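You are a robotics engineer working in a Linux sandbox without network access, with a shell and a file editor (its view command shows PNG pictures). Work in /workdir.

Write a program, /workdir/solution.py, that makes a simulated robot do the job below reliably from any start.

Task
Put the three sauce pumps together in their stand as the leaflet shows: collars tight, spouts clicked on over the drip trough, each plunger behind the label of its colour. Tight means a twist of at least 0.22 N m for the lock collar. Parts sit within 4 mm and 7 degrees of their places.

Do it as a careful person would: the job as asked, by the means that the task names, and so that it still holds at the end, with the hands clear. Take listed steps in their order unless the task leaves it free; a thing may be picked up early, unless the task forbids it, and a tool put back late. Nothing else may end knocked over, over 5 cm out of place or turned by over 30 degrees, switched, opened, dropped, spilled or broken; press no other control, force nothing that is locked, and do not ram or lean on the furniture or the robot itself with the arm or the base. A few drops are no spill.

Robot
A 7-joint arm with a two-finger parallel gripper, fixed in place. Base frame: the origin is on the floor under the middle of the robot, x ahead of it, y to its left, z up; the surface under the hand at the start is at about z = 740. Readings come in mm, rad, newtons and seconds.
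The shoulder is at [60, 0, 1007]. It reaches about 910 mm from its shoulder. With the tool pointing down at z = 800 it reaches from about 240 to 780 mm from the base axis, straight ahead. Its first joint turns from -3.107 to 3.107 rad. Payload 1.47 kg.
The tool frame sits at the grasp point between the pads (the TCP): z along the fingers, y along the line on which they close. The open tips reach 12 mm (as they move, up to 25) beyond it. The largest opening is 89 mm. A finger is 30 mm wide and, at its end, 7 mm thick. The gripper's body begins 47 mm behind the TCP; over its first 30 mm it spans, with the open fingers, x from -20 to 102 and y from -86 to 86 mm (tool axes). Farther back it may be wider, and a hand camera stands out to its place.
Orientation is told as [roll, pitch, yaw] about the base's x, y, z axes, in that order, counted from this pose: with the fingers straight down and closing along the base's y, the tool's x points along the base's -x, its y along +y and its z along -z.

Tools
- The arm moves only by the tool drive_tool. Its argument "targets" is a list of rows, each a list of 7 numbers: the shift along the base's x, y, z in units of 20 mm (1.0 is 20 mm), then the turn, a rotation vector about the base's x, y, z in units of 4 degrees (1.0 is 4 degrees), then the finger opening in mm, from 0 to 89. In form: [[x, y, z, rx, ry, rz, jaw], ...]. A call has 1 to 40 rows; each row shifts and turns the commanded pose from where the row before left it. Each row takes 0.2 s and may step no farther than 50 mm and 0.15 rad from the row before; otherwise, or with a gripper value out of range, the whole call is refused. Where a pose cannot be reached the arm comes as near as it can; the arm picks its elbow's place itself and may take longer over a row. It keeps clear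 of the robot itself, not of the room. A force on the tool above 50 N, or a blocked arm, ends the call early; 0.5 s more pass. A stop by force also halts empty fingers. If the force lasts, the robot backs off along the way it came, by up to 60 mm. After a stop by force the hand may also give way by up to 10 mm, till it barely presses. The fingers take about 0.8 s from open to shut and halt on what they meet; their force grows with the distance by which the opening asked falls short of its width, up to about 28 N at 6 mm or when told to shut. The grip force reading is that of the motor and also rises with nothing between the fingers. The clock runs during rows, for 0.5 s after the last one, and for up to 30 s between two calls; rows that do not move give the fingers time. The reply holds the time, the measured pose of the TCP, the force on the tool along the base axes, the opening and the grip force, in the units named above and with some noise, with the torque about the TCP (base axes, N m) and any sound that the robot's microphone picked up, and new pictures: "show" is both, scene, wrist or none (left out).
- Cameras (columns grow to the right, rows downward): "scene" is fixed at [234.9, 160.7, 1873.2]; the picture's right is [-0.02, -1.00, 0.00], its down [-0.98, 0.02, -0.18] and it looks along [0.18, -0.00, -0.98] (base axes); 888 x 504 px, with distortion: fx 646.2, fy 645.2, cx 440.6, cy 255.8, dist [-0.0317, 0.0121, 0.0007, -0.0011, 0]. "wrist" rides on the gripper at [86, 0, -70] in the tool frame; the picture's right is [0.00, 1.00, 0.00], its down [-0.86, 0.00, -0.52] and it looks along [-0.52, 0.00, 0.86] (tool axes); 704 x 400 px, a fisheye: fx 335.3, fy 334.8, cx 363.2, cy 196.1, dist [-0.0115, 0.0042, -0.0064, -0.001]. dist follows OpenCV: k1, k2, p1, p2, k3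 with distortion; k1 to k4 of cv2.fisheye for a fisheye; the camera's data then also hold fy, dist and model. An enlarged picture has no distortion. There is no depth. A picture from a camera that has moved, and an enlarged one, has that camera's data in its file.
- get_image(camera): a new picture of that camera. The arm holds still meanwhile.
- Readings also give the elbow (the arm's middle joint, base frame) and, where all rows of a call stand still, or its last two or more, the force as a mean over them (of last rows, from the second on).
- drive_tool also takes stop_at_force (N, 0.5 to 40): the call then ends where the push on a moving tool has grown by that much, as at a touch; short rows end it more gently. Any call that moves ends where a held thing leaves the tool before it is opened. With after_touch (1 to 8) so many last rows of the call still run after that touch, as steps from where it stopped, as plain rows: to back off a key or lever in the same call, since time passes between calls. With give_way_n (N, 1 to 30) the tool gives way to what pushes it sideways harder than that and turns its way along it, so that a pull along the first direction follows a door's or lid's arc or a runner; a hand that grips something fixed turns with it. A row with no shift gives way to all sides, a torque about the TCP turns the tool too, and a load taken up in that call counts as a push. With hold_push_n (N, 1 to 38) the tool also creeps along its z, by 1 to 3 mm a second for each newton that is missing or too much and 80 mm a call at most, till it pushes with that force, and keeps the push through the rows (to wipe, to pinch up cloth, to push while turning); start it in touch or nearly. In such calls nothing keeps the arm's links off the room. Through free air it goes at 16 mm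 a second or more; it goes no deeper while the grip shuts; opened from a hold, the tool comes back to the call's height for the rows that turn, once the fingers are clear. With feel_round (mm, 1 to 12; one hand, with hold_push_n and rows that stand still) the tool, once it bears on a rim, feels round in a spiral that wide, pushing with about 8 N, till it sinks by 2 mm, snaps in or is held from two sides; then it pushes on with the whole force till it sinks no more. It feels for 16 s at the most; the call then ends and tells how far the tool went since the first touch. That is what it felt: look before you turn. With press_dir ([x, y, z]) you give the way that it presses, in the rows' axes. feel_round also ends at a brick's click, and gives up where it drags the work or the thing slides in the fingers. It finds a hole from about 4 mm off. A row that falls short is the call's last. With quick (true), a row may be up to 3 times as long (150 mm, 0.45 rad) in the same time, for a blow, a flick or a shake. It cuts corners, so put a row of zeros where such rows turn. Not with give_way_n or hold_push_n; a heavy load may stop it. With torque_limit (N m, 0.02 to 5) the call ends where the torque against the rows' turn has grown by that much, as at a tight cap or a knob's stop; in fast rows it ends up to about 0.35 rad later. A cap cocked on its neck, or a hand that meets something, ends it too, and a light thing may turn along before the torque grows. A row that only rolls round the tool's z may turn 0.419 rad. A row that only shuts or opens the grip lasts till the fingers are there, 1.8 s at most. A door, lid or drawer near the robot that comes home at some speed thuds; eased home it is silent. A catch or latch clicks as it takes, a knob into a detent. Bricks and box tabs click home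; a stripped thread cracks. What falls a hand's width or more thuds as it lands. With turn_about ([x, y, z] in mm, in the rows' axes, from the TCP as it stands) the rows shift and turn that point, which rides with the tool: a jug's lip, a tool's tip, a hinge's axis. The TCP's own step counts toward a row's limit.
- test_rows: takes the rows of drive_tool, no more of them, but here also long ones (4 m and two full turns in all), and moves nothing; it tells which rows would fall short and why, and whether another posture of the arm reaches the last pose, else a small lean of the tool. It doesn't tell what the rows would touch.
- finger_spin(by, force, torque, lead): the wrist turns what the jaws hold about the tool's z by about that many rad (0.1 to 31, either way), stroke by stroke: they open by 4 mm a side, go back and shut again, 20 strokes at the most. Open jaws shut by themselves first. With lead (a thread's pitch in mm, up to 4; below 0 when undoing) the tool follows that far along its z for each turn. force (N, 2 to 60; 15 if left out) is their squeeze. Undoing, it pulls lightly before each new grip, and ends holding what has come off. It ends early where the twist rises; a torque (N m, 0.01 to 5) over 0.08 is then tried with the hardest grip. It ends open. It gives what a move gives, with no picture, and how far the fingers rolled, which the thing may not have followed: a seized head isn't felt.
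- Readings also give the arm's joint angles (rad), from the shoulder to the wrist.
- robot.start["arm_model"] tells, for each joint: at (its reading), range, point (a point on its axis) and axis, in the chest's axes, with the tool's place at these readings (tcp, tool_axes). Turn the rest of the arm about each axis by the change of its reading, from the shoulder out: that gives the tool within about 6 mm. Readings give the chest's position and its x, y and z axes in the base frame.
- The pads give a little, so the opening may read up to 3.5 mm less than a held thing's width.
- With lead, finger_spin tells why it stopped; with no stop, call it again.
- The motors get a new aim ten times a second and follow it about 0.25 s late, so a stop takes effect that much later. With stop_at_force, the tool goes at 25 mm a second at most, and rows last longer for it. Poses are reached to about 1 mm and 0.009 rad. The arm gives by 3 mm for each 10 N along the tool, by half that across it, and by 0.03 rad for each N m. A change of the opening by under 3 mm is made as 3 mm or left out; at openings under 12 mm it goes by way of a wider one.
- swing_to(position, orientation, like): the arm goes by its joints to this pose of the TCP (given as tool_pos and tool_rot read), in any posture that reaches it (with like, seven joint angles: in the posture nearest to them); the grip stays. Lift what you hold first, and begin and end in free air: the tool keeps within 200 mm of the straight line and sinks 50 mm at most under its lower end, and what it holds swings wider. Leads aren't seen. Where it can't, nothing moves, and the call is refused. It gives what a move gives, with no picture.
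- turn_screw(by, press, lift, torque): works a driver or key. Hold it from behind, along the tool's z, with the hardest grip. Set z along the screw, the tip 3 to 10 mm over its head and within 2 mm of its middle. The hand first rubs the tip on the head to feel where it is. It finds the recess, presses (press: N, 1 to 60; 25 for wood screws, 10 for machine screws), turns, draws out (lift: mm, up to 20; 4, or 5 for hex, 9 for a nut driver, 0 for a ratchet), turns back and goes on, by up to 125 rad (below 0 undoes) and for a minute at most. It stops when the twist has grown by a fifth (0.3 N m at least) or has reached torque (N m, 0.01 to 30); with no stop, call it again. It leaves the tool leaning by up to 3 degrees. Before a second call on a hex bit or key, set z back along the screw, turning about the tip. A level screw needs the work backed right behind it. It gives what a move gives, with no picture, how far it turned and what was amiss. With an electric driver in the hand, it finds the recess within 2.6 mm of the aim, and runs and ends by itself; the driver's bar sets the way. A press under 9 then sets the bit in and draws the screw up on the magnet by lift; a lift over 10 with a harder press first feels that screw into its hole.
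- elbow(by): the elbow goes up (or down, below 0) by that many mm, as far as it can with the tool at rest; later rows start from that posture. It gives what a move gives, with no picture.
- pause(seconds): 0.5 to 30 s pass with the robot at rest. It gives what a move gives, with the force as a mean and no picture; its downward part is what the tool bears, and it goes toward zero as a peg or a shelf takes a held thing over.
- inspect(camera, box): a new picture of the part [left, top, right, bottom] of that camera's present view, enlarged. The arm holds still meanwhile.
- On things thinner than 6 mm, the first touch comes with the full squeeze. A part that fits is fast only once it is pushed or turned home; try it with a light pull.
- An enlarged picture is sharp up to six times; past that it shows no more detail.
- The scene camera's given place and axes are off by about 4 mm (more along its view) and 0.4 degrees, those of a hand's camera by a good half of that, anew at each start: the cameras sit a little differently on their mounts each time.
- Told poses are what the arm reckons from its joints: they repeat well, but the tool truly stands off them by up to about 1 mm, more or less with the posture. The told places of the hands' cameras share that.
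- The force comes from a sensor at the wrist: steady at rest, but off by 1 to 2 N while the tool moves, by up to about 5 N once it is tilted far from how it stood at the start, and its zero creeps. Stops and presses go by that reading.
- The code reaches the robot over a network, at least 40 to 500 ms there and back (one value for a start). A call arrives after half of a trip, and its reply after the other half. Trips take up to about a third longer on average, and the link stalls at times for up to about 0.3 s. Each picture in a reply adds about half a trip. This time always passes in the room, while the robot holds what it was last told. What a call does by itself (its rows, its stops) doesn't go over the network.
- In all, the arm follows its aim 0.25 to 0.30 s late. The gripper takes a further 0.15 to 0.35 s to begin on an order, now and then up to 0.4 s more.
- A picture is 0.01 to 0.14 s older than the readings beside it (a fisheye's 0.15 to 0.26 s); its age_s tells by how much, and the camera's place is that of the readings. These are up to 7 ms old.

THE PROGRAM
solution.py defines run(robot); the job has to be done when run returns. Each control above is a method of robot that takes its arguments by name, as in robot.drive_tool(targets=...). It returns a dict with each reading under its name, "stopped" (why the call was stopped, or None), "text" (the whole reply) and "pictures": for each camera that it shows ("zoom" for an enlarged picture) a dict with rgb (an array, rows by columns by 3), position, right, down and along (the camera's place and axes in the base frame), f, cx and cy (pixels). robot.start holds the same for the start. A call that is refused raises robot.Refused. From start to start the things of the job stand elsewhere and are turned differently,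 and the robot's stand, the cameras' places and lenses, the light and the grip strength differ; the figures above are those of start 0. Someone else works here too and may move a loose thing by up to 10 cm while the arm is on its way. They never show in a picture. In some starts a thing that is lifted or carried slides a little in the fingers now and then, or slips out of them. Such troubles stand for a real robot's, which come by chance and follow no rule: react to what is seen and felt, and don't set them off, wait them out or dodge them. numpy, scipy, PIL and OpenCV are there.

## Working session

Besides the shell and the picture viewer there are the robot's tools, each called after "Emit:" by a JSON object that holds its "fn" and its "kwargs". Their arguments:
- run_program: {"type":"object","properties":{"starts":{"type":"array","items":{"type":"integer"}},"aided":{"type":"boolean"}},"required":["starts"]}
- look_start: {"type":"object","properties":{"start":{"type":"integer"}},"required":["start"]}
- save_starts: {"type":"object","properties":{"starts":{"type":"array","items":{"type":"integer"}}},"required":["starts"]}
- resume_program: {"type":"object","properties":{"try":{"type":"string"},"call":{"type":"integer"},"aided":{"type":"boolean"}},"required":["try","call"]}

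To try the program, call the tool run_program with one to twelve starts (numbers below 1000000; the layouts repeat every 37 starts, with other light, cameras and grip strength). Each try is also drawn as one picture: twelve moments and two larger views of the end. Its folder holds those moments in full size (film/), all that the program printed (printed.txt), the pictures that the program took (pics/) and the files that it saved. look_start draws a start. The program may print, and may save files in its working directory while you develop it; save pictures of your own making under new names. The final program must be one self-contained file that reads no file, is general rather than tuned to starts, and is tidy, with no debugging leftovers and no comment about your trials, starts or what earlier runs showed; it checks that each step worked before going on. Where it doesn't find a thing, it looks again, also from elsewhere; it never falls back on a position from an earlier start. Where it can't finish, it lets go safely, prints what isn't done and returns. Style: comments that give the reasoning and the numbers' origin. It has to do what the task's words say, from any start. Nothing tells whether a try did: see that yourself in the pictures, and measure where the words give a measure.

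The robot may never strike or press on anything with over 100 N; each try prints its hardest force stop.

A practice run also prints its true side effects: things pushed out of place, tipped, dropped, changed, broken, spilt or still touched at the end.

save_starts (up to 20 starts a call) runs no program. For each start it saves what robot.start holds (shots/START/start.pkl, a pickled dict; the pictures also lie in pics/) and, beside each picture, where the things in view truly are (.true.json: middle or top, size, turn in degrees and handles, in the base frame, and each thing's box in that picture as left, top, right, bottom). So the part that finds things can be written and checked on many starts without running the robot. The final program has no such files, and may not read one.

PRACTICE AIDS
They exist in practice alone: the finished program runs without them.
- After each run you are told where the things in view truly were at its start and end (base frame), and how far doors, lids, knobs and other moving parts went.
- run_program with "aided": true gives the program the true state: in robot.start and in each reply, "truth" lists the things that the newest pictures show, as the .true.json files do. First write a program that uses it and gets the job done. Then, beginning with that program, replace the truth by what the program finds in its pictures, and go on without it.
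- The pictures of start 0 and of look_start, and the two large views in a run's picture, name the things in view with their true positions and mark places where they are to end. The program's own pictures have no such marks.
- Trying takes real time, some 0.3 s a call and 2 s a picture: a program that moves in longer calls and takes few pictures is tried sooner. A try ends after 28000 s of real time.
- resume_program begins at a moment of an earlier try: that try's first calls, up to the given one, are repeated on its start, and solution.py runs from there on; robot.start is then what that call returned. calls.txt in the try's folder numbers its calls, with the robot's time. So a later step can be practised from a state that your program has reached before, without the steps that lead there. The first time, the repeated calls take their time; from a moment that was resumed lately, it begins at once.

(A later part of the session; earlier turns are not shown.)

```bash
cd /workdir; pkill -f load2; cat tmp/load2.txt | awk 'NR%4==0' | head -30; ls -la runs/013_start37; cat runs/013_start37/log.txt | cut -c1-220
```

```text
00:36:16 557 0.00 0.00 0.09 2/148 3854
00:38:17 1623 2.79 0.99 0.44 1/159 3921
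00:40:17 1774 0.96 0.99 0.51 2/159 3970
00:42:17 1774 0.33 0.73 0.47 2/159 4019
00:44:17 1564 0.13 0.53 0.43 1/153 4065
00:46:17 1558 0.26 0.43 0.40 2/151 4089
00:48:17 1559 0.21 0.35 0.37 2/152 4114
00:50:17 1560 0.32 0.34 0.36 2/151 4138
00:52:17 1284 0.07 0.25 0.33 2/147 4173
00:54:17 1277 0.17 0.20 0.30 3/147 4197
00:56:17 1278 0.06 0.17 0.27 2/146 4221
00:58:17 1282 0.05 0.13 0.25 1/145 4245
01:00:17 1282 0.08 0.14 0.24 2/145 4269
01:02:17 1061 0.04 0.11 0.21 2/141 4303
01:04:17 1046 0.00 0.07 0.18 2/141 4327
01:06:17 1056 0.19 0.11 0.18 2/140 4351
01:08:17 814 0.18 0.13 0.18 2/137 4376
01:10:17 791 0.13 0.12 0.17 3/137 4410
01:12:18 793 0.33 0.19 0.19 2/137 4434
01:14:18 342 0.05 0.14 0.17 2/126 4563
total 1884
drwxr-xr-x  4 agent agent    4096 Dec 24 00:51 .
drwxr-xr-x 23 agent agent    4096 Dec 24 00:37 ..
-rw-r--r--  1 agent agent    4971 Jan  1  1970 calls.txt
drwxr-xr-x  2 agent agent    4096 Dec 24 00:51 film
-rw-r--r--  1 agent agent 1736331 Jan  1  1970 film.png
-rw-r--r--  1 agent agent    9636 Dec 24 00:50 log.txt
-rw-r--r--  1 agent agent   64741 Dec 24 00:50 looks.pkl
drwxr-xr-x  2 agent agent    4096 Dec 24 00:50 pics
-rw-r--r--  1 agent agent     752 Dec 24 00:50 printed.txt
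-rw-r--r--  1 agent agent   83082 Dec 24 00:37 solution.py
[0 p0]   route faults 5 42
[35 p7] found stand [495.2, 137.7, 759.9] 1.0 0.43
[35 p7] found leaflet [774.5, 99.9, 875.4] 1.0 0.71
[62 p10] stand [494.8, 139.0, 740.9] 4.53 0.75 fix [-0.2, 0.9, 3.3] ['brown', 'yellow', 'brown']
[62 p10] found tray [479.3, -184.5, 770.7] 1.0 0.51
[62 p10] found basket [703.8, -483.9, 785.6] 1.0 0.86
[62 p10] found jar [550.7, 352.5, 799.5] 1.0 0.62
[62 p10] found jar [618.1, 545.7, 799.5] 1.0 0.6
[62 p10] found lid [400.0, 348.6, 758.9] 1.0 0.63
[62 p10] found lid [397.1, 436.2, 758.4] 1.0 0.61
[62 p10] found lid [395.7, 525.4, 758.9] 1.0 0.54
[62 p10] found mat [471.6, 437.1, 744.7] 1.0 0.65
[62 p10] found drip trough [478.9, -284.2, 753.9] 1.0 0.82
[62 p10] found brown plunger [548.0, -208.3, 790.5] 1.0 0.79
[62 p10] found brown plunger [547.1, -86.0, 789.9] 1.0 0.76
[62 p10] found yellow plunger [550.0, -144.6, 790.5] 1.0 0.73
[62 p10] found barrel [601.6, -147.1, 808.9] 1.0 0.74
[62 p10] found barrel [640.3, -280.7, 807.5] 1.0 0.7
[62 p10] found barrel [601.9, -84.9, 809.0] 1.0 0.69
[62 p10] found collar [365.7, -209.0, 752.0] 1.0 0.89
[62 p10] found collar [365.2, -146.5, 751.9] 1.0 0.87
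[62 p10] found collar [365.4, -84.9, 751.9] 1.0 0.86
[62 p10] found spout [458.3, -83.7, 773.6] 1.0 0.74
[62 p10] found spout [458.9, -209.3, 773.4] 1.0 0.74
[62 p10] found spout [458.5, -146.4, 773.2] 1.0 0.67
[62 p10] found jar [548.7, 441.0, 799.5] 1.0 0.47
[62 p10] plan drip trough [478.8, -283.8, 757.5] final [410.1, 132.2, 749.0] 4.83 w 40 54.0 lean 0.23 0.08 twist 34.32 73.84
[99 p11] refined drip trough 0.68 [478.3, -283.6, 757.4] [-0.4, 0.2, -0.1] 0.15
[99 p11]     near brown plunger 0.72 [-2.3, 1.6, 0.6]
[99 p11]     near brown plunger None [0.0, 0.0, 0.0]
[99 p11]     near yellow plunger None [0.0, 0.0, 0.0]
[99 p11]     near barrel None [0.0, 0.0, 0.0]
[99 p11]     near barrel None [0.0, 0.0, 0.0]
[99 p11]     near collar None [0.0, 0.0, 0.0]
[99 p11]     near collar 0.7 [-1.2, 1.2, -0.3]
[99 p11]     near spout None [0.0, 0.0, 0.0]
[99 p11]     near spout 0.8 [-2.4, -1.2, -1.4]
[99 p11]     near spout 0.84 [-2.4, -0.3, -1.9]
[99 p11] plan drip trough [478.3, -283.6, 757.4] final [410.1, 132.2, 749.0] 4.26 w 40 54.0 lean 0.15 0.08 twist 34.18 73.84
[102 p12] refined drip trough 0.72 [478.1, -283.7, 757.8] [-0.2, -0.1, 0.3] 0.09
[102 p12] plan drip trough [478.1, -283.7, 757.8] final [410.1, 132.2, 749.0] 4.14 w 40 54.0 lean 0.09 0.08 twist 34.22 73.84
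[114 p12] gripped [0.2, -0.3, -0.3] 40.0 [-0.4, 0.5, 1.4]
[123 p13] load drip trough 0.84 0.84 [0.1, -0.7, -0.7] [0.1, -0.1, -0.2]
[123 p13] base stand 0.9 [0.3, -0.2, 0.6] -0.18
[132 p13]   arm [411.5, 132.1, 779.4] 40.0 [-0.3, -0.4, 1.0] stopped in row 6: the force on the tool changed by as much as was aske []
[132 p13] lowered 2.6 [0.5, -0.2, 2.6] [-0.3, -0.4, 1.0]
[136 p14] sits? drip trough 0.65 [-0.2, 0.2, -1.2] 0.17 0.62
[136 p14] plan jar [550.2, 351.4, 802.8] final [536.9, 51.7, 748.8] 1.05 w 56 70.0 lean 0.25 0.11 twist -34.29 -1.86
[142 p15] refined jar 0.64 [549.2, 350.4, 803.5] [-1.0, -1.0, 0.7] 0.12
[142 p15]     near jar None [0.0, 0.0, 0.0]
[142 p15]     near lid 0.69 [0.7, -0.8, 0.2]
[142 p15]     near lid 0.62 [0.6, -1.7, 0.2]
[142 p15]     near jar 0.61 [0.1, -2.1, 1.2]
[142 p15] plan jar [549.2, 350.4, 803.5] final [536.9, 51.7, 748.8] 0.45 w 56 70.0 lean 0.12 0.11 twist -34.27 -1.86
[144 p16] refined jar 0.62 [549.5, 350.4, 803.8] [0.2, -0.0, 0.3] 0.25
[144 p16] plan jar [549.5, 350.4, 803.8] final [536.9, 51.7, 748.8] 0.45 w 56 70.0 lean 0.25 0.11 twist -34.25 -1.86
[156 p16] gripped [0.5, -0.4, 1.0] 55.9 [-0.4, 0.0, 0.3]
[162 p17] load jar 0.61 0.61 [-0.2, 0.9, 0.3] [-0.0, 0.2, -0.2]
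[162 p17] base stand 0.68 [-1.5, 0.0, 1.3] 0.2
[174 p17]   arm [536.8, 52.8, 854.8] 55.9 [-0.1, 0.1, 0.1] stopped in row 8: the force on the tool changed by as much as was aske []
[174 p17] lowered -0.1 [0.6, 0.2, -0.1] [-0.1, 0.1, 0.1]
[178 p18] sits? jar 0.66 [0.6, -0.7, -0.6] 0.16 0.17
[178 p18] plan jar [548.3, 440.1, 803.0] final [528.6, 141.6, 749.2] 1.09 w 56 70.0 lean 0.45 0.18 twist -40.29 -12.23
[183 p19] refined jar 0.59 [547.4, 437.6, 804.0] [-0.8, -2.5, 1.0] 0.95
[183 p19]     near jar 0.62 [1.1, -1.0, 0.4]
[183 p19]     near lid 0.74 [0.2, -0.9, -0.0]
[183 p19]     near lid 0.72 [1.0, -0.7, 0.6]
[183 p19]     near lid 0.6 [1.0, -1.2, 0.2]
[183 p19] plan jar [547.4, 437.6, 804.0] final [528.6, 141.6, 749.2] 0.5 w 56 70.0 lean 0.95 0.18 twist -40.57 -12.23
[186 p20] refined jar 0.62 [547.6, 438.2, 804.1] [0.2, 0.7, 0.0] 0.21
[186 p20] plan jar [547.6, 438.2, 804.1] final [528.6, 141.6, 749.2] 0.49 w 56 70.0 lean 0.21 0.18 twist -40.58 -12.23
[197 p20] gripped [0.6, 0.5, 0.2] 55.9 [0.0, -0.2, 0.5]
[205 p21] load jar 0.61 0.61 [-0.3, 1.3, -0.1] [0.5, -0.1, -0.1]
[205 p21] base stand None [0.0, 0.0, 0.0] 0.0
[216 p21]   arm [529.0, 143.2, 854.6] 55.9 [-0.1, -0.5, 0.2] stopped in row 8: the force on the tool changed by as much as was aske []
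[216 p21] lowered 1.14 [0.3, 0.2, 1.1] [-0.1, -0.5, 0.2]
[220 p22] sits? jar 0.69 [0.8, -0.2, 0.3] 0.26 -0.4
[220 p22] plan jar [617.6, 545.4, 802.7] final [521.4, 231.3, 748.0] 4.89 w 56 70.0 lean 30.08 30.0 twist 47.44 -22.53
[226 p23] refined jar 0.84 [617.2, 544.0, 803.8] [-0.4, -1.4, 1.0] 0.08
[226 p23] plan jar [617.2, 544.0, 803.8] final [521.4, 231.3, 748.0] 4.29 w 56 70.0 lean 29.96 30.0 twist 47.31 -22.53
[228 p24] refined jar 0.65 [617.3, 543.7, 803.7] [0.1, -0.3, -0.0] 0.09
[228 p24] plan jar [617.3, 543.7, 803.7] final [521.4, 231.3, 748.0] 4.28 w 56 70.0 lean 29.91 30.0 twist 47.33 -22.53
[240 p24] gripped [0.5, -0.2, -0.0] 55.9 [-0.1, -0.2, 0.9]
[247 p25] load jar 0.48 0.48 [0.2, 1.3, -0.3] [-0.0, 0.4, 0.4]
[247 p25] base stand None [0.0, 0.0, 0.0] 0.0
[258 p25]   arm [511.5, 231.3, 858.0] 55.9 [1.9, -1.6, 0.3] stopped in row 7: the force on the tool changed by as much as was aske []
[258 p25] lowered 0.13 [0.9, -0.5, 0.1] [1.9, -1.6, 0.3]
[262 p26] sits? jar 0.56 [0.9, -0.2, 0.6] 0.83 0.04
[262 p26] plan lid [400.3, 348.3, 762.5] final [535.7, 51.9, 850.5] 4.22 w 60 74.0 lean 0.19 0.0 twist -44.26 -1.67
[267 p27] refined lid 0.75 [399.6, 347.3, 761.6] [-0.7, -1.0, -1.0] 0.12
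[267 p27]     near lid 0.72 [0.3, -1.1, 0.3]
[267 p27]     near lid 0.75 [0.8, -2.6, 0.5]
[267 p27] plan lid [399.6, 347.3, 761.6] final [535.7, 51.9, 850.5] 3.86 w 60 74.0 lean 0.12 0.0 twist -44.32 -1.67
[270 p28] refined lid 0.76 [399.6, 347.5, 761.5] [-0.0, 0.1, -0.1] 0.06
[270 p28] plan lid [399.6, 347.5, 761.5] final [535.7, 51.9, 850.5] 3.9 w 60 74.0 lean 0.06 0.0 twist -44.3 -1.67
[282 p28] gripped [0.2, -0.1, 0.3] 60.0 [-0.3, -0.3, 0.3]
[287 p28]   arm [450.9, 237.8, 908.3] 49.6 [0.3, -0.3, -0.1] stopped in row 6: the held thing left the tool; the commanded pose is  []
[287 p28] TROUBLE the lid slipped out of the fingers
[294 p30] sits? lid 0.11 [-3.0, -3.8, 1.9] 1.88 0.42
[294 p30] sits? lid 0.08 [0.0, 0.4, 3.8] 0.75 0.21
[294 p30] sits? lid 0.1 [-3.9, -3.5, 0.1] 1.13 0.24
[294 p30] plan lid [398.6, 435.0, 762.3] final [535.7, 51.9, 850.5] 4.41 w 60 74.0 lean 0.22 0.0 twist -50.72 -1.67
[303 p31] refined lid 0.75 [397.7, 435.3, 761.8] [-0.9, 0.3, -0.5] 0.04
[303 p31]     near lid 0.67 [-0.6, 0.5, 0.5]
[303 p31] plan lid [397.7, 435.3, 761.8] final [535.7, 51.9, 850.5] 3.99 w 60 74.0 lean 0.04 0.0 twist -50.87 -1.67
[306 p32] refined lid 0.75 [398.0, 435.4, 761.8] [0.3, 0.1, 0.0] 0.09
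[306 p32] plan lid [398.0, 435.4, 761.8] final [535.7, 51.9, 850.5] 3.97 w 60 74.0 lean 0.09 0.0 twist -50.83 -1.67
[318 p32] gripped [-0.4, -0.6, 1.0] 60.0 [-0.3, -0.3, 0.3]
[325 p33] load lid 0.64 0.64 [0.0, 1.5, 0.8] [-0.1, -0.6, -0.1]
[325 p33] base jar None [0.0, 0.0, 0.0] 0.0
[335 p33]   arm [535.1, 53.3, 877.1] 60.0 [-0.1, -1.3, 0.4] stopped in row 10: the force on the tool changed by as much as was ask []
[335 p33] lowered 0.44 [-0.3, -0.0, 0.4] [-0.1, -1.3, 0.4]
[340 p34] sits? lid 0.81 [0.1, 0.2, 0.4] 0.12 0.07
[340 p34] plan lid [396.3, 522.8, 762.1] final [528.5, 141.6, 850.5] 4.62 w 60 74.0 lean 0.17 0.0 twist -55.79 -12.26
[345 p35] refined lid 0.78 [395.6, 524.0, 761.7] [-0.8, 1.1, -0.5] 0.12
[345 p35] plan lid [395.6, 524.0, 761.7] final [528.5, 141.6, 850.5] 4.19 w 60 74.0 lean 0.12 0.0 twist -56.03 -12.26
[348 p36] refined lid 0.76 [395.7, 523.9, 762.0] [0.1, -0.0, 0.3] 0.22
[348 p36] plan lid [395.7, 523.9, 762.0] final [528.5, 141.6, 850.5] 4.08 w 60 74.0 lean 0.22 0.0 twist -56.01 -12.26
[360 p36] gripped [-0.2, 0.8, 0.8] 60.0 [0.0, -0.7, 0.3]
[368 p37] load lid 0.65 0.65 [0.4, 1.3, 0.3] [-0.1, -0.5, -0.2]
[368 p37] base jar None [0.0, 0.0, 0.0] 0.0
[378 p37]   arm [528.8, 142.5, 877.1] 60.0 [0.6, -1.0, 0.0] stopped in row 10: the force on the tool changed by as much as was ask []
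[378 p37] lowered 0.98 [0.8, -0.4, 1.0] [0.6, -1.0, 0.0]
[382 p38] sits? lid 0.81 [0.4, -0.2, 0.4] 0.27 -0.3
[400 p43] sits? lid 0.05 [1.2, -1.0, 2.7] 0.95 0.09
[400 p43] found lid [429.4, 293.7, 757.9] -0.96 0.4
[400 p43] TROUBLE a lid is missing
[416 p45] TROUBLE there is no way to take hold of a lid and put it in
[424 p47] TROUBLE there is no way to take hold of a lid and put it in
[432 p49] TROUBLE there is no way to take hold of a lid and put it in
[440 p51] TROUBLE there is no way to take hold of a lid and put it in
[448 p53] TROUBLE there is no way to take hold of a lid and put it in
[456 p55] TROUBLE there is no way to take hold of a lid and put it in
[465 p57] TROUBLE there is no way to take hold of a lid and put it in
[473 p59] TROUBLE there is no way to take hold of a lid and put it in
[481 p61] TROUBLE there is no way to take hold of a lid and put it in
[489 p63] TROUBLE there is no way to take hold of a lid and put it in
[497 p65] END 91.28
```

```bash
cd /workdir; cat runs/013_start83/log.txt | grep -v " near \| plan " | cut -c1-170 | awk 'NR>24'
```

```text
[46 p10] found spout [408.5, -296.5, 773.7] 1.0 0.68
[80 p11] refined drip trough 0.74 [428.2, -434.1, 758.0] [-2.1, -0.5, -0.9] 0.09
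[82 p12] refined drip trough 0.76 [428.2, -434.0, 758.2] [0.0, 0.1, 0.3] 0.04
[91 p12] gripped [0.6, -0.5, 0.6] 40.0 [-0.5, -0.1, 0.9]
[100 p13] load drip trough 0.62 0.62 [1.3, 0.6, -0.3] [0.3, 0.2, 0.1]
[100 p13] base stand 0.81 [-0.1, 0.9, 1.0] 0.14
[107 p13]   arm [355.6, -30.7, 781.3] 40.0 [1.0, -0.1, -0.3] stopped in row 7: the force on the tool changed by as much as was aske []
[107 p13] lowered 0.33 [-0.4, 0.4, 0.3] [1.0, -0.1, -0.3]
[111 p14] sits? drip trough 0.7 [-0.3, 0.8, -0.9] 0.27 0.37
[117 p15] refined jar 0.7 [528.1, 182.1, 803.4] [0.6, -0.8, 1.0] 0.5
[119 p16] refined jar 0.65 [528.8, 182.2, 803.9] [0.7, 0.1, 0.5] 0.49
[128 p16] gripped [-0.1, -0.1, 0.2] 56.0 [-0.4, 0.3, 0.2]
[134 p17] load jar 0.59 0.59 [0.4, 1.8, -0.0] [0.4, -0.4, 0.0]
[134 p17] base stand 0.68 [-1.5, 0.1, 1.0] 0.49
[142 p17]   arm [474.9, -114.0, 855.0] 56.0 [-0.6, -0.7, 0.3] stopped in row 7: the force on the tool changed by as much as was aske []
[142 p17] lowered 0.64 [0.2, -0.4, 0.6] [-0.6, -0.7, 0.3]
[146 p18] sits? jar 0.68 [-0.2, -0.7, -0.1] 0.28 -0.15
[150 p19] refined jar 0.6 [504.0, 282.6, 803.4] [0.1, -1.0, 0.8] 0.01
[152 p20] refined jar 0.6 [504.6, 282.8, 803.7] [0.6, 0.2, 0.3] 0.12
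[159 p20] gripped [-0.1, 0.2, 0.3] 56.0 [0.0, 0.3, 0.0]
[164 p21] load jar 0.61 0.61 [-0.6, 1.8, -0.0] [0.3, -0.2, 0.2]
[164 p21] base stand None [0.0, 0.0, 0.0] 0.0
[173 p21]   arm [474.6, -24.1, 854.9] 56.0 [0.2, -0.1, 0.2] stopped in row 6: the force on the tool changed by as much as was aske []
[173 p21] lowered 1.34 [0.3, -0.4, 1.3] [0.2, -0.1, 0.2]
[176 p22] sits? jar 0.71 [0.7, -1.2, 0.7] 0.46 0.32
[181 p23] refined jar 0.55 [504.2, 371.2, 802.9] [0.2, -0.6, 0.2] 0.26
[184 p24] refined jar 0.57 [504.2, 370.8, 803.1] [0.0, -0.4, 0.3] 0.16
[193 p24] gripped [0.1, -0.4, 0.2] 56.0 [0.3, -0.5, 0.6]
[198 p25] load jar 0.59 0.59 [0.1, 1.3, -0.4] [0.2, 0.1, 0.0]
[198 p25] base stand None [0.0, 0.0, 0.0] 0.0
[207 p25]   arm [473.0, 65.7, 855.0] 56.0 [1.8, -1.0, -0.6] stopped in row 7: the force on the tool changed by as much as was aske []
[207 p25] lowered 1.77 [0.1, -0.0, 1.8] [1.8, -1.0, -0.6]
[210 p26] sits? jar 0.67 [1.0, -0.5, 0.4] 0.47 -0.23
[214 p27] refined lid 0.81 [353.9, 282.8, 761.4] [0.1, -1.4, -0.8] 0.04
[216 p28] refined lid 0.77 [354.3, 283.0, 761.6] [0.4, 0.1, 0.2] 0.06
[226 p28] gripped [-0.3, 0.4, 0.9] 60.0 [0.1, 0.4, 0.0]
[233 p29] load lid 0.66 0.66 [0.8, 1.9, 0.9] [-0.1, -0.1, 0.1]
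[233 p29] base jar None [0.0, 0.0, 0.0] 0.0
[241 p29]   arm [474.1, -114.8, 877.3] 60.0 [0.0, -0.1, 0.3] stopped in row 11: the force on the tool changed by as much as was ask []
[241 p29] lowered 0.59 [0.4, -1.1, 0.6] [0.0, -0.1, 0.3]
[244 p30] sits? lid 0.81 [0.0, -1.1, 0.5] 0.26 -0.22
[250 p31] refined lid 0.81 [354.8, 371.8, 761.8] [1.2, -0.0, -0.7] 0.07
[252 p32] refined lid 0.78 [354.7, 371.5, 761.7] [-0.1, -0.3, -0.1] 0.06
[260 p32] gripped [0.0, 0.4, -0.4] 60.0 [-0.2, -0.1, 0.3]
[267 p33] load lid 0.66 0.66 [-0.7, 1.9, -1.0] [0.2, -0.6, 0.1]
[267 p33] base jar None [0.0, 0.0, 0.0] 0.0
[275 p33]   arm [474.7, -24.2, 876.0] 60.0 [-0.4, 0.1, 0.2] stopped in row 10: the force on the tool changed by as much as was ask []
[275 p33] lowered 1.17 [0.4, -0.6, 1.2] [-0.4, 0.1, 0.2]
[279 p34] sits? lid 0.8 [0.3, -0.6, 0.7] 0.28 0.05
[282 p35] refined lid 0.78 [354.4, 194.8, 761.5] [0.3, -1.4, -0.8] 0.06
[284 p36] refined lid 0.78 [354.3, 194.8, 761.5] [-0.0, 0.0, -0.0] 0.05
[290 p36] gripped [-0.1, -0.1, -0.0] 60.0 [0.0, -0.1, 0.0]
[295 p37] load lid 0.67 0.67 [-0.4, 1.5, -0.3] [-0.1, -0.2, 0.1]
[295 p37] base jar None [0.0, 0.0, 0.0] 0.0
[303 p37]   arm [473.6, 65.8, 876.1] 60.0 [0.0, -0.3, 0.4] stopped in row 10: the force on the tool changed by as much as was ask []
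[303 p37] lowered 0.58 [0.3, -0.1, 0.6] [0.0, -0.3, 0.4]
[306 p38] sits? lid 0.82 [0.6, -0.5, 0.4] 0.09 0.03
[312 p39] refined barrel 0.83 [551.1, -296.7, 813.1] [-0.0, -0.6, 0.4] 0.18
[315 p40] refined barrel 0.84 [551.5, -297.0, 813.2] [0.4, -0.3, 0.1] 0.19
[325 p40] gripped [-0.0, -0.1, 0.1] 24.1 [-0.1, -0.1, -0.1]
[332 p41] load barrel 0.88 0.88 [-0.9, 1.9, -0.4] [0.8, -0.1, -0.0]
[332 p41] base lid 0.87 [0.5, -0.5, 0.2] -0.02
[344 p41]   arm [494.7, 67.1, 909.8] 24.1 [-0.7, -0.2, 0.4] stopped in row 7: the force on the tool changed by as much as was aske []
[344 p41] lowered 1.65 [-0.0, 0.0, 1.6] [-0.7, -0.2, 0.4]
[347 p42] sits? barrel 0.91 [0.5, 0.6, 1.9] 0.37 -0.0
[352 p43] refined barrel 0.85 [551.3, -235.0, 813.0] [0.0, -1.0, 0.3] 0.16
[355 p44] refined barrel 0.84 [551.4, -235.5, 813.5] [0.2, -0.5, 0.4] 0.21
[365 p44] gripped [0.2, 0.5, -0.3] 24.1 [-0.1, -0.3, -0.1]
[371 p45] load barrel 0.88 0.88 [-0.8, 1.7, -0.5] [0.8, 0.1, -0.0]
[371 p45] base lid 0.89 [0.3, -0.2, 0.0] 0.06
[381 p45]   arm [496.6, -23.7, 909.7] 23.5 [-0.3, -0.3, 0.4] stopped in row 6: the force on the tool changed by as much as was aske []
[381 p45] lowered 1.73 [0.7, -0.1, 1.7] [-0.3, -0.3, 0.4]
[384 p46] sits? barrel 0.9 [1.1, -0.4, 1.9] 0.28 -0.0
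[389 p47] refined barrel 0.85 [551.0, -358.9, 813.1] [-0.4, -0.6, 0.6] 0.15
[392 p48] refined barrel 0.87 [551.4, -359.3, 813.4] [0.4, -0.4, 0.4] 0.18
[403 p48] gripped [0.5, -0.2, 0.2] 24.1 [-0.1, 0.0, 2.2]
[409 p49] load barrel 0.87 0.87 [-0.9, 1.9, -0.2] [1.2, 0.3, -0.0]
[409 p49] base lid 0.87 [-0.0, -0.7, 0.3] -0.26
[420 p49]   arm [497.3, -114.7, 909.9] 24.1 [-0.2, -0.4, 0.1] stopped in row 6: the force on the tool changed by as much as was aske []
[420 p49] lowered 1.46 [0.3, 0.3, 1.5] [-0.2, -0.4, 0.1]
[424 p50] sits? barrel 0.91 [1.2, 0.4, 1.5] 0.38 0.0
[430 p51] refined collar 0.91 [315.5, -358.1, 755.3] [-0.1, -0.4, -0.4] 0.04
[433 p52] refined collar 0.91 [315.2, -357.9, 755.5] [-0.3, 0.2, 0.2] 0.12
[443 p52] gripped [0.9, 0.8, 0.5] 44.1 [0.1, -0.4, -0.2]
[450 p53] load collar 0.91 0.91 [-0.8, 1.6, -1.4] [0.2, -0.4, -0.0]
[450 p53] base lid 0.91 [0.0, -0.5, 0.5] -0.44
[458 p53]   arm [491.6, 64.9, 902.9] 44.1 [0.1, -0.4, 0.6] stopped in row 7: the force on the tool changed by as much as was aske []
[458 p53] lowered 0.33 [-0.1, -0.5, 0.3] [0.1, -0.4, 0.6]
[462 p54] sits? collar 0.83 [0.7, -0.2, 0.8] 0.9 -0.0
[531 p54]   arm [492.5, 63.8, 900.1] 66.4 [-0.1, -0.1, -0.3] the twist at the wrist rose to the torque asked for []
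[531 p54] spun 12.69 [1.1, 0.2, -4.4] the twist at the wrist rose to the torque asked for
[534 p55] collar 0.87 [1.2, -0.9, 0.6] 0.45
[540 p56] refined collar 0.91 [315.4, -296.7, 755.2] [-0.1, -1.4, -0.4] 0.04
[544 p57] refined collar 0.9 [315.4, -295.9, 755.4] [-0.0, 0.9, 0.2] 0.08
[551 p57] gripped [0.1, 0.2, -0.0] 44.1 [0.2, 0.2, 0.2]
[557 p58] load collar 0.9 0.9 [-0.8, 1.9, -1.8] [0.1, -0.4, -0.1]
[557 p58] base lid 0.95 [-0.0, -0.4, 0.3] -0.06
[562 p58]   arm [498.2, -24.1, 902.5] 44.1 [-0.3, -0.2, 0.4] stopped in row 7: the force on the tool changed by as much as was aske []
[562 p58] lowered 0.54 [0.5, -0.1, 0.5] [-0.3, -0.2, 0.4]
[566 p59] sits? collar 0.85 [1.5, -0.1, 1.4] 1.09 -0.01
[634 p59]   arm [492.5, -25.4, 899.5] 66.4 [-0.4, -0.4, -0.7] the twist at the wrist rose to the torque asked for []
[634 p59] spun 12.71 [0.5, 0.6, -4.8] the twist at the wrist rose to the torque asked for
[637 p60] collar 0.87 [0.6, -1.4, 1.3] 1.15
[642 p61] refined collar 0.86 [310.6, -221.8, 755.0] [-0.7, -1.2, -0.8] 0.06
[645 p62] refined collar 0.85 [309.9, -222.0, 755.4] [-0.7, -0.2, 0.3] 0.15
[656 p62] gripped [0.2, -0.8, -0.7] 44.4 [-1.1, -0.3, -0.2]
[657 p62]   arm [310.9, -221.4, 797.6] 35.7 [-0.3, -0.3, -0.3] stopped in row 3: the held thing left the tool; the commanded pose is  []
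[657 p62] TROUBLE the collar slipped out of the fingers
[665 p64] sits? collar 0.4 [0.6, 1.6, 0.3] 0.52 -0.01
[665 p64] found collar [309.9, -221.6, 751.9] 1.0 0.83
[670 p65] refined collar 0.82 [310.5, -223.7, 755.2] [0.3, -1.7, -0.5] 0.1
[674 p66] refined collar 0.85 [309.9, -223.6, 755.3] [-0.5, 0.1, 0.1] 0.15
[684 p66] gripped [-0.2, -0.6, -0.1] 44.1 [-0.1, -0.2, -0.2]
[689 p67] load collar 0.89 0.89 [0.5, 1.5, -1.2] [0.3, -0.4, -0.1]
[689 p67] base lid 0.91 [-0.5, 0.5, 0.4] 0.43
[697 p67]   arm [497.1, -115.7, 902.7] 44.1 [-0.5, -0.5, 0.2] stopped in row 7: the force on the tool changed by as much as was aske []
[697 p67] lowered 0.04 [0.4, -0.5, 0.0] [-0.5, -0.5, 0.2]
[701 p68] sits? collar 0.88 [2.0, -1.2, 1.1] 1.36 -0.0
[769 p68]   arm [493.2, -116.2, 899.2] 66.4 [-0.1, -0.3, -0.2] the twist at the wrist rose to the torque asked for []
[769 p68] spun 12.51 [1.3, -0.5, -5.1] the twist at the wrist rose to the torque asked for
[772 p69] collar 0.86 [1.3, -1.6, 2.0] 1.19
[776 p70] refined spout 0.91 [408.6, -358.3, 777.2] [0.2, -2.0, -0.4] 0.13
[778 p71] refined spout 0.92 [408.0, -358.7, 777.0] [-0.6, -0.4, -0.2] 0.14
[788 p71] gripped [0.4, 0.5, 0.4] 20.0 [0.2, 1.5, 0.1]
[791 p71]   arm [427.8, -358.6, 862.6] 9.3 [-0.1, 0.2, -0.2] stopped in row 3: the held thing left the tool; the commanded pose is  []
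[791 p71] TROUBLE the spout slipped out of the fingers
[796 p73] sits? spout 0.35 [-4.6, 0.8, 1.6] 3.06 1.5
[796 p73] sits? spout None [0.0, 0.0, 0.0] 0.09 0.0
[796 p73] sits? spout 0.22 [6.4, 1.2, -2.1] 1.5 1.12
[796 p73] found spout [650.0, 28.8, 773.5] 1.0 0.58
[803 p74] refined spout 0.29 [651.1, 32.0, 769.6] [0.0, 0.0, 0.0] 0.16
[803 p74] TROUBLE the spout is not where it was
[814 p77] refined spout 0.32 [646.2, 31.5, 769.5] [0.0, 0.0, 0.0] 0.12
[814 p77] TROUBLE the spout is not where it was
[825 p80] refined spout 0.34 [646.0, 30.1, 769.6] [0.0, 0.0, 0.0] 0.18
[825 p80] TROUBLE the spout is not where it was
[836 p83] refined spout 0.33 [646.2, 29.8, 769.5] [0.0, 0.0, 0.0] 0.16
[836 p83] TROUBLE the spout is not where it was
[848 p86] refined spout 0.35 [646.4, 29.8, 769.6] [0.0, 0.0, 0.0] 0.17
[848 p86] TROUBLE the spout is not where it was
[859 p89] refined spout 0.23 [645.6, 32.7, 773.9] [0.0, 0.0, 0.0] 7.07
[859 p89] TROUBLE the spout is not where it was
[870 p92] refined spout 0.27 [644.4, 32.6, 769.5] [0.0, 0.0, 0.0] 0.14
[870 p92] TROUBLE the spout is not where it was
[881 p95] refined spout 0.31 [645.3, 32.6, 769.4] [0.0, 0.0, 0.0] 0.13
[881 p95] TROUBLE the spout is not where it was
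[892 p98] refined spout 0.28 [645.5, 32.1, 769.5] [0.0, 0.0, 0.0] 0.17
[892 p98] TROUBLE the spout is not where it was
[902 p101] refined spout 0.33 [645.9, 31.7, 769.5] [0.0, 0.0, 0.0] 0.08
[902 p101] TROUBLE the spout is not where it was
[909 p103] END 86.42
```

```bash
cd /workdir; cat runs/013_start56/log.txt | grep -v " near \|refined\|gripped" | cut -c1-190 | sed -e 's/stopped in row [0-9]*: the force on the tool changed by as much as was.*\[/F [/' | awk 'NR>1'
```

```text
[17 p4] found stand [339.7, 354.9, 759.1] 1.0 0.51
[17 p4] found leaflet [546.1, 548.6, 875.1] 1.0 0.85
[38 p7] stand [341.5, 355.0, 740.2] 43.78 0.77 fix [2.5, -0.8, 0.8] ['brown', 'yellow', 'brown']
[38 p7] found tray [541.3, 138.2, 770.8] 1.0 0.44
[38 p7] found basket [910.9, 89.5, 785.2] 1.0 0.82
[38 p7] found jar [91.8, 694.3, 799.1] 1.0 0.65
[38 p7] found jar [150.0, 610.4, 799.9] 1.0 0.62
[38 p7] found jar [212.0, 549.1, 799.4] 1.0 0.54
[38 p7] found lid [47.1, 503.6, 758.2] 1.0 0.72
[38 p7] found lid [110.7, 442.2, 758.4] 1.0 0.64
[38 p7] found mat [102.4, 556.3, 745.1] 1.0 0.46
[38 p7] found drip trough [613.0, 65.4, 753.9] 1.0 0.74
[38 p7] found red plunger [518.3, 257.8, 790.5] 1.0 0.9
[38 p7] found yellow plunger [562.7, 214.9, 790.7] 1.0 0.86
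[38 p7] found brown plunger [605.3, 172.6, 789.8] 1.0 0.6
[38 p7] found barrel [599.6, 253.0, 809.0] 1.0 0.77
[38 p7] found collar [477.3, 40.8, 751.9] 1.0 0.94
[38 p7] found collar [432.8, 84.8, 751.9] 1.0 0.91
[38 p7] found collar [389.8, 128.4, 752.1] 1.0 0.9
[38 p7] found spout [454.4, 194.4, 773.6] 1.0 0.73
[38 p7] found spout [543.5, 107.7, 773.1] 1.0 0.73
[38 p7] found spout [499.0, 151.8, 773.2] 1.0 0.69
[38 p7] found lid [5.0, 591.5, 757.6] 1.0 0.42
[38 p7] found barrel [677.6, 309.9, 756.4] 0.05 0.69
[38 p7] found barrel [801.8, 307.4, 757.5] 0.03 0.65
[38 p7] plan drip trough [613.8, 65.9, 757.1] final [280.2, 296.2, 748.1] 5.09 w 40 54.0 lean 15.02 14.95 twist 38.13 79.45
[67 p8] plan drip trough [609.5, 67.0, 757.6] final [280.2, 296.2, 748.1] 4.25 w 40 54.0 lean 14.85 14.95 twist 37.76 79.45
[70 p9] plan drip trough [609.3, 66.9, 757.4] final [280.2, 296.2, 748.1] 4.34 w 40 54.0 lean 14.94 14.95 twist 37.84 79.45
[88 p10] load drip trough 0.72 0.72 [-0.7, 0.2, 0.8] [-0.1, 0.3, -0.1]
[88 p10] base stand 0.84 [1.4, 0.7, 0.7] 0.52
[95 p10]   arm [277.1, 301.2, 781.3] 40.0 [-0.5, -0.3, 0.6] F []
[95 p10] lowered 0.0 [0.1, -0.2, 0.0] [-0.5, -0.3, 0.6]
[98 p11] sits? drip trough 0.68 [-0.6, 0.1, -1.7] 0.2 0.0
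[98 p11] plan jar [213.7, 550.2, 802.5] final [430.9, 315.8, 748.7] 1.03 w 56 70.0 lean 0.17 0.08 twist -28.26 3.87
[106 p12] plan jar [215.6, 549.9, 802.5] final [430.9, 315.8, 748.7] 0.43 w 56 70.0 lean 0.27 0.08 twist -28.24 3.87
[108 p13] plan jar [215.5, 549.4, 802.8] final [430.9, 315.8, 748.7] 0.43 w 56 70.0 lean 0.29 0.08 twist -28.22 3.87
[122 p14] load jar 0.61 0.61 [-0.7, 2.5, 0.1] [0.6, -0.4, 0.0]
[122 p14] base stand 0.85 [-1.2, -1.5, 1.2] -0.47
[131 p14]   arm [428.0, 315.7, 854.1] 56.0 [-1.4, 2.0, 0.3] F []
[131 p14] lowered -0.54 [-0.3, -0.0, -0.5] [-1.4, 2.0, 0.3]
[134 p15] sits? jar 0.69 [0.4, -0.8, -1.4] 0.13 -0.1
[134 p15] plan jar [150.1, 611.6, 802.7] final [367.0, 378.5, 749.2] 1.06 w 56 70.0 lean 0.26 0.2 twist -35.35 -7.09
[139 p16] plan jar [152.0, 611.1, 802.4] final [367.0, 378.5, 749.2] 0.46 w 56 70.0 lean 0.37 0.2 twist -35.46 -7.09
[141 p17] plan jar [152.3, 610.7, 802.7] final [367.0, 378.5, 749.2] 0.46 w 56 70.0 lean 0.29 0.2 twist -35.4 -7.09
[155 p18] load jar 0.59 0.59 [0.0, 2.1, 0.2] [0.8, -0.2, 0.1]
[155 p18] base stand None [0.0, 0.0, 0.0] 0.0
[164 p18]   arm [365.4, 381.6, 854.4] 56.0 [-1.4, 1.2, 0.5] F []
[164 p18] lowered 0.64 [0.1, 1.5, 0.6] [-1.4, 1.2, 0.5]
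[167 p19] sits? jar 0.73 [1.2, 0.1, -0.6] 0.06 0.28
[167 p19] plan jar [92.8, 692.2, 802.8] final [304.6, 443.4, 748.0] 1.64 w 56 70.0 lean 0.65 0.0 twist -49.01 -17.99
[172 p20] plan jar [96.0, 690.5, 802.3] final [304.6, 443.4, 748.0] 1.04 w 56 70.0 lean 0.23 0.0 twist -48.18 -17.99
[173 p21] plan jar [96.5, 690.3, 802.2] final [304.6, 443.4, 748.0] 1.04 w 56 70.0 lean 0.21 0.0 twist -48.13 -17.99
[188 p22] load jar 0.6 0.6 [-0.4, 2.0, -0.9] [1.0, -0.3, -0.0]
[188 p22] base stand None [0.0, 0.0, 0.0] 0.0
[196 p22]   arm [289.2, 432.2, 853.5] 56.0 [-0.3, 0.8, 0.2] F []
[196 p22] lowered 0.79 [0.3, 0.8, 0.8] [-0.3, 0.8, 0.2]
[200 p23] sits? jar 0.69 [0.4, 0.2, -0.5] 0.53 0.26
[200 p23] plan lid [111.5, 442.0, 762.1] final [429.3, 313.6, 850.5] 4.7 w 60 74.0 lean 0.18 0.0 twist -37.02 3.49
[204 p24] plan lid [111.2, 441.8, 760.9] final [429.3, 313.6, 850.5] 4.54 w 60 74.0 lean 0.14 0.0 twist -37.49 3.49
[206 p25] plan lid [111.1, 441.6, 760.8] final [429.3, 313.6, 850.5] 4.6 w 60 74.0 lean 0.04 0.0 twist -37.45 3.49
[221 p26] load lid 0.69 0.69 [0.4, 2.4, -0.1] [0.2, -0.5, -0.2]
[221 p26] base jar None [0.0, 0.0, 0.0] 0.0
[229 p26]   arm [427.8, 313.9, 875.2] 60.0 [-0.1, 0.3, 0.5] F []
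[229 p26] lowered -0.48 [0.6, -1.0, -0.5] [-0.1, 0.3, 0.5]
[232 p27] sits? lid 0.83 [0.6, -0.5, -0.3] 0.33 0.12
[232 p27] plan lid [48.3, 502.8, 762.1] final [366.9, 378.5, 850.5] 4.78 w 60 74.0 lean 0.37 0.0 twist -44.98 -7.13
[236 p28] plan lid [47.6, 503.5, 761.1] final [366.9, 378.5, 850.5] 4.53 w 60 74.0 lean 0.18 0.0 twist -45.47 -7.13
[239 p29] plan lid [47.7, 503.1, 760.9] final [366.9, 378.5, 850.5] 4.6 w 60 74.0 lean 0.11 0.0 twist -45.42 -7.13
[253 p30] load lid 0.66 0.66 [-0.4, 2.3, 0.6] [0.1, -0.4, -0.1]
[253 p30] base jar None [0.0, 0.0, 0.0] 0.0
[261 p30]   arm [365.5, 381.4, 876.3] 60.0 [0.2, 0.3, 0.6] F []
[261 p30] lowered -0.13 [-0.1, 1.0, -0.1] [0.2, 0.3, 0.6]
[264 p31] sits? lid 0.83 [0.1, 0.4, -0.5] 0.23 0.19
[264 p31] plan lid [7.6, 590.3, 761.7] final [304.6, 443.4, 850.5] 5.84 w 60 74.0 lean 0.16 0.0 twist 131.38 -17.29
[271 p32] plan lid [9.2, 592.0, 761.2] final [304.6, 443.4, 850.5] 5.39 w 60 74.0 lean 0.03 0.0 twist 131.01 -17.29
[273 p33] plan lid [9.1, 592.2, 760.7] final [304.6, 443.4, 850.5] 5.61 w 60 74.0 lean 0.05 0.0 twist 131.02 -17.29
[290 p34] load lid 0.32 0.37 [3.6, 1.9, 3.0] [-0.6, 2.3, 0.8]
[290 p34] base jar None [0.0, 0.0, 0.0] 0.0
[297 p34]   arm [301.1, 442.7, 885.2] 60.0 [-0.4, 0.3, -0.6] F []
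[297 p34] firmer [-0.2, 0.2, 6.2] [-0.4, 0.3, -0.6]
[299 p34]   arm [301.2, 443.2, 879.2] 60.0 [0.0, 0.9, 0.4] F []
[299 p34] lowered 0.18 [-0.1, 0.7, 0.2] [0.0, 0.9, 0.4]
[302 p35] sits? lid 0.34 [-1.4, -1.8, 2.6] 2.84 1.1
[302 p35] plan barrel [599.3, 252.7, 812.5] final [317.6, 455.9, 765.5] 1.14 w 24 38.0 lean 0.08 0.0 twist 4.87 -1.69
[308 p36] plan barrel [599.6, 251.0, 812.8] final [317.6, 455.9, 765.5] 0.54 w 24 38.0 lean 0.28 0.0 twist 5.03 -1.69
[310 p37] plan barrel [599.6, 250.4, 812.4] final [317.6, 455.9, 765.5] 0.54 w 24 38.0 lean 0.24 0.0 twist 5.07 -1.69
[328 p38] load barrel 0.84 0.84 [-0.7, 2.2, 0.5] [1.7, -0.0, -0.0]
[328 p38] base lid 0.53 [-1.3, -0.7, 0.4] 0.62
[339 p38]   arm [316.2, 459.2, 914.4] 23.2 [-0.2, 0.5, -0.3] F []
[339 p38] firmer [0.5, -0.6, 5.2] [-0.2, 0.5, -0.3]
[340 p38]   arm [316.3, 460.0, 913.2] 23.2 [-0.6, 0.0, 0.5] F []
[340 p38] lowered 4.03 [0.6, 0.2, 4.0] [-0.6, 0.0, 0.5]
[343 p38] TROUBLE the barrel stuck 4 mm above its seat
[345 p39] load barrel 0.82 0.82 [0.5, 0.5, -1.1] [-0.9, 2.4, 0.0]
[345 p39] base lid 0.47 [2.1, 2.1, 0.3] -1.27
[357 p39]   arm [317.8, 462.7, 913.7] 23.2 [-0.5, 0.3, 0.7] F []
[357 p39] firmer [-0.2, 0.7, 5.7] [-0.5, 0.3, 0.7]
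[358 p39]   arm [318.0, 462.2, 912.9] 23.2 [-0.8, -0.2, 0.8] F []
[358 p39] lowered 4.85 [-0.0, 0.2, 4.9] [-0.8, -0.2, 0.8]
[361 p39] TROUBLE the barrel stuck 5 mm above its seat
[363 p40] load barrel 0.78 0.82 [-2.0, -0.2, 1.9] [-0.8, 4.6, 0.0]
[363 p40] base lid 0.5 [1.6, 2.0, 0.2] 0.56
[375 p40]   arm [321.8, 467.1, 914.1] 23.2 [-0.6, -0.3, 1.0] F []
[375 p40] firmer [0.2, 0.2, 4.7] [-0.6, -0.3, 1.0]
[376 p40]   arm [322.2, 466.8, 912.7] 23.2 [-0.6, -0.1, 0.5] F []
[376 p40] lowered 3.28 [0.6, -0.1, 3.3] [-0.6, -0.1, 0.5]
[379 p41] sits? barrel 0.82 [0.4, 1.3, 2.9] 1.91 -0.0
[379 p41] plan barrel [677.7, 309.4, 753.0] REST [143.8, 483.0, 760.3] 5.21 w 24 38.0 lean 2.66 2.62 twist -136.85 -87.58
[393 p42] plan barrel [676.9, 308.6, 753.1] REST [143.8, 483.0, 760.3] 4.57 w 24 38.0 lean 2.44 2.62 twist -137.07 -87.58
[395 p43] plan barrel [676.5, 308.6, 753.1] REST [143.8, 483.0, 760.3] 4.57 w 24 38.0 lean 2.43 2.62 twist -137.11 -87.58
[414 p44] load barrel 0.87 0.87 [-0.8, 2.8, -1.2] [-0.1, -0.2, -0.0]
[421 p44]   arm [70.8, 484.8, 779.5] 23.6 [-0.6, 0.1, 1.2] F []
[421 p44] lowered -0.91 [0.5, 0.6, -0.9] [-0.6, 0.1, 1.2]
[424 p44] plan barrel [79.4, 481.6, 763.2] final [442.3, 326.0, 765.5] 8.73 w 24 38.0 lean 27.38 60.0 twist 84.31 -58.09
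[432 p45] plan barrel [82.3, 482.8, 762.2] final [442.3, 326.0, 765.5] 8.52 w 24 38.0 lean 27.47 60.0 twist 84.81 -58.09
[435 p46] plan barrel [82.4, 482.9, 762.4] final [442.3, 326.0, 765.5] 8.41 w 24 38.0 lean 27.43 60.0 twist 84.85 -58.09
[453 p47] load barrel 0.49 0.86 [2.0, 2.1, 1.8] [-0.3, 2.5, -0.2]
[453 p47] base lid None [0.0, 0.0, 0.0] 0.0
[465 p47]   arm [426.1, 332.8, 908.4] 23.2 [0.9, 1.6, 1.2] F []
[465 p47] lowered -0.49 [-0.1, 0.1, -0.5] [0.9, 1.6, 1.2]
[468 p48] sits? barrel 0.9 [-1.6, 0.5, 1.0] 0.44 0.0
[468 p48] plan barrel [802.8, 308.1, 753.8] REST [143.8, 483.0, 760.3] 7.12 w 24 38.0 lean 32.5 32.62 twist 22.57 94.11
[477 p49] plan barrel [802.7, 306.2, 753.9] REST [143.8, 483.0, 760.3] 6.51 w 24 38.0 lean 32.71 32.62 twist 22.7 94.11
[481 p50] plan barrel [803.1, 305.3, 754.6] REST [143.8, 483.0, 760.3] 6.4 w 24 38.0 lean 32.85 32.62 twist 22.72 94.11
[503 p51] load barrel 0.83 0.83 [-0.4, -0.6, -0.4] [0.1, 0.5, -0.0]
[509 p51]   arm [84.0, 483.0, 782.4] 24.0 [-0.3, -0.2, 1.5] F []
[509 p51] lowered -0.14 [0.4, 0.7, -0.1] [-0.3, -0.2, 1.5]
[513 p51] plan barrel [79.4, 481.6, 763.2] final [379.9, 390.9, 765.5] 8.73 w 24 38.0 lean 27.38 60.0 twist 84.31 54.51
[519 p52] plan barrel [80.4, 485.5, 762.3] final [379.9, 390.9, 765.5] 8.45 w 24 38.0 lean 27.41 60.0 twist 83.61 54.51
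[521 p53] plan barrel [80.4, 485.8, 762.5] final [379.9, 390.9, 765.5] 8.31 w 24 38.0 lean 27.34 60.0 twist 83.6 54.51
[538 p54] load barrel 0.89 0.89 [0.5, 1.2, 0.6] [-0.3, 0.7, -0.1]
[538 p54] base lid None [0.0, 0.0, 0.0] 0.0
[550 p54]   arm [382.6, 376.5, 908.0] 23.2 [1.8, 0.9, 0.4] F []
[550 p54] lowered -1.06 [0.0, 1.1, -1.1] [1.8, 0.9, 0.4]
[554 p55] sits? barrel 0.91 [0.2, -0.4, 1.2] 0.52 -0.0
[554 p55] plan collar [477.5, 40.8, 755.5] final [320.0, 459.3, 876.4] 2.05 w 45.6 59.6 lean 0.15 0.08 twist -5.57 -1.76
[562 p56] plan collar [476.3, 41.1, 755.1] final [320.0, 459.3, 876.4] 1.67 w 45.6 59.6 lean 0.16 0.08 twist -5.55 -1.74
[564 p57] plan collar [475.9, 40.7, 755.1] final [320.0, 459.3, 876.4] 1.62 w 45.6 59.6 lean 0.27 0.08 twist -5.47 -1.74
[580 p58] load collar 0.9 0.9 [-0.9, 1.2, -0.7] [-0.1, -0.1, -0.0]
[580 p58] base lid 0.51 [2.1, 3.4, -0.1] 0.47
[586 p58]   arm [323.6, 468.6, 913.9] 44.0 [-0.6, 0.0, 0.5] F []
[586 p58] firmer [-0.3, -0.1, 11.3] [-0.6, 0.0, 0.5]
[588 p58]   arm [323.6, 469.0, 913.2] 44.0 [-0.4, 0.1, -0.7] F []
[588 p58] lowered 10.58 [-0.3, 0.3, 10.6] [-0.4, 0.1, -0.7]
[589 p58] TROUBLE the collar stuck 11 mm above its seat
[591 p59] load collar 0.83 0.86 [-0.2, 1.0, -0.6] [0.4, -3.9, -0.1]
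[591 p59] base lid 0.53 [0.4, -1.0, 0.1] -0.16
[596 p59]   arm [323.0, 467.8, 913.4] 44.0 [-0.3, 0.2, 0.6] F []
[596 p59] firmer [-0.0, 0.3, 11.2] [-0.3, 0.2, 0.6]
[597 p59]   arm [323.0, 468.0, 913.3] 44.0 [-0.2, 0.5, 0.3] F []
[597 p59] lowered 11.07 [-0.0, 0.5, 11.1] [-0.2, 0.5, 0.3]
[598 p59] TROUBLE the collar stuck 11 mm above its seat
[600 p60] load collar 0.9 0.9 [0.4, 0.1, -0.2] [-0.1, -0.2, -0.0]
[600 p60] base lid 0.49 [0.7, 0.4, 0.0] 0.09
[607 p60]   arm [324.0, 467.8, 913.6] 44.0 [0.0, -0.1, 0.3] F []
[607 p60] firmer [0.6, 0.1, 11.7] [0.0, -0.1, 0.3]
[608 p60]   arm [323.6, 468.3, 913.4] 44.0 [-0.2, 0.4, 0.1] F []
[608 p60] lowered 11.46 [0.2, 0.6, 11.5] [-0.2, 0.4, 0.1]
[609 p60] TROUBLE the collar stuck 11 mm above its seat
[611 p61] load collar 0.9 0.9 [0.1, -0.2, -0.2] [-0.0, 0.0, 0.0]
[611 p61] base lid 0.5 [0.2, -0.3, -0.0] 0.07
[617 p61]   arm [323.2, 467.3, 913.1] 44.0 [-0.3, -0.2, 1.1] F []
[617 p61] firmer [-0.4, -0.1, 11.5] [-0.3, -0.2, 1.1]
[618 p61]   arm [323.1, 467.8, 912.9] 44.0 [-0.4, -0.5, 0.5] F []
[618 p61] lowered 11.28 [-0.5, 0.4, 11.3] [-0.4, -0.5, 0.5]
[620 p61] TROUBLE the collar stuck 11 mm above its seat
[622 p62] load collar 0.91 0.91 [0.1, 0.4, 0.0] [-0.0, -0.6, -0.0]
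[622 p62] base lid 0.49 [0.2, 0.2, -0.1] -0.02
[628 p62]   arm [323.1, 468.0, 912.9] 44.0 [-0.2, 0.3, 0.1] F []
[628 p62] firmer [-0.2, 0.4, 11.3] [-0.2, 0.3, 0.1]
[629 p62]   arm [323.2, 468.3, 912.6] 44.0 [-0.4, -0.1, 0.0] F []
[629 p62] lowered 10.98 [-0.1, 0.7, 11.0] [-0.4, -0.1, 0.0]
[630 p62] TROUBLE the collar stuck 11 mm above its seat
[632 p63] load collar 0.9 0.9 [-0.3, 0.0, -0.5] [-0.1, -0.7, -0.0]
[632 p63] base lid 0.5 [0.1, -0.5, 0.0] -0.07
[638 p63]   arm [323.2, 467.5, 912.8] 44.0 [-0.6, -0.6, 0.2] F []
[638 p63] firmer [-0.2, 0.2, 11.6] [-0.6, -0.6, 0.2]
[640 p63]   arm [323.2, 467.6, 912.7] 44.0 [-0.1, 0.3, -0.4] F []
[640 p63] lowered 11.5 [-0.2, 0.3, 11.5] [-0.1, 0.3, -0.4]
[641 p63] TROUBLE the collar stuck 12 mm above its seat
[643 p64] load collar 0.9 0.9 [0.5, -0.1, 0.2] [-0.0, -0.5, 0.0]
[643 p64] base lid 0.49 [0.4, 0.7, -0.1] 0.18
[649 p64]   arm [323.5, 467.7, 912.8] 44.0 [-0.6, -0.2, 0.2] F []
[649 p64] firmer [0.1, 0.1, 11.6] [-0.6, -0.2, 0.2]
[650 p64]   arm [323.6, 467.8, 912.8] 44.0 [-0.4, 0.0, 0.1] F []
[650 p64] lowered 11.56 [0.2, 0.2, 11.6] [-0.4, 0.0, 0.1]
[652 p64] TROUBLE the collar stuck 12 mm above its seat
[654 p65] load collar 0.9 0.9 [0.1, -0.1, 0.1] [0.1, -0.6, 0.0]
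[654 p65] base lid 0.48 [1.4, 1.4, -0.1] -0.08
[660 p65]   arm [325.1, 468.7, 913.2] 44.0 [-0.2, 0.0, 0.0] F []
[660 p65] firmer [0.5, -0.0, 11.9] [-0.2, 0.0, 0.0]
[661 p65]   arm [324.9, 469.2, 912.9] 44.0 [-0.5, -0.1, -0.1] F []
[661 p65] lowered 11.59 [0.3, 0.5, 11.6] [-0.5, -0.1, -0.1]
[662 p65] TROUBLE the collar stuck 12 mm above its seat
[664 p66] load collar 0.91 0.91 [-0.2, -0.1, -0.0] [0.0, -0.2, 0.0]
[664 p66] base lid 0.49 [1.1, 1.3, -0.1] 0.01
[670 p66]   arm [325.8, 470.3, 922.9] 44.0 [-0.3, 0.2, -0.1] F []
[670 p66] firmer [0.1, 0.1, 21.6] [-0.3, 0.2, -0.1]
[672 p66]   arm [325.8, 470.8, 908.8] 44.0 [-0.5, -0.5, 0.2] F []
[672 p66] lowered 7.53 [0.1, 0.6, 7.5] [-0.5, -0.5, 0.2]
[673 p66] TROUBLE the collar stuck 8 mm above its seat
[675 p67] load collar 0.61 0.61 [0.0, -0.2, 1.8] [0.1, -0.0, 0.0]
[675 p67] base lid 0.49 [2.0, 0.2, -0.0] 0.49
[682 p67]   arm [327.3, 470.3, 909.9] 44.0 [-0.6, 0.3, -0.3] F []
[682 p67] firmer [-0.3, 0.1, 6.8] [-0.6, 0.3, -0.3]
[684 p67]   arm [327.1, 471.1, 908.2] 44.0 [-0.2, -0.1, -0.5] F []
[684 p67] lowered 5.1 [-0.5, 0.9, 5.1] [-0.2, -0.1, -0.5]
[685 p67] TROUBLE the collar stuck 5 mm above its seat
[685 p67] END 66.1
```

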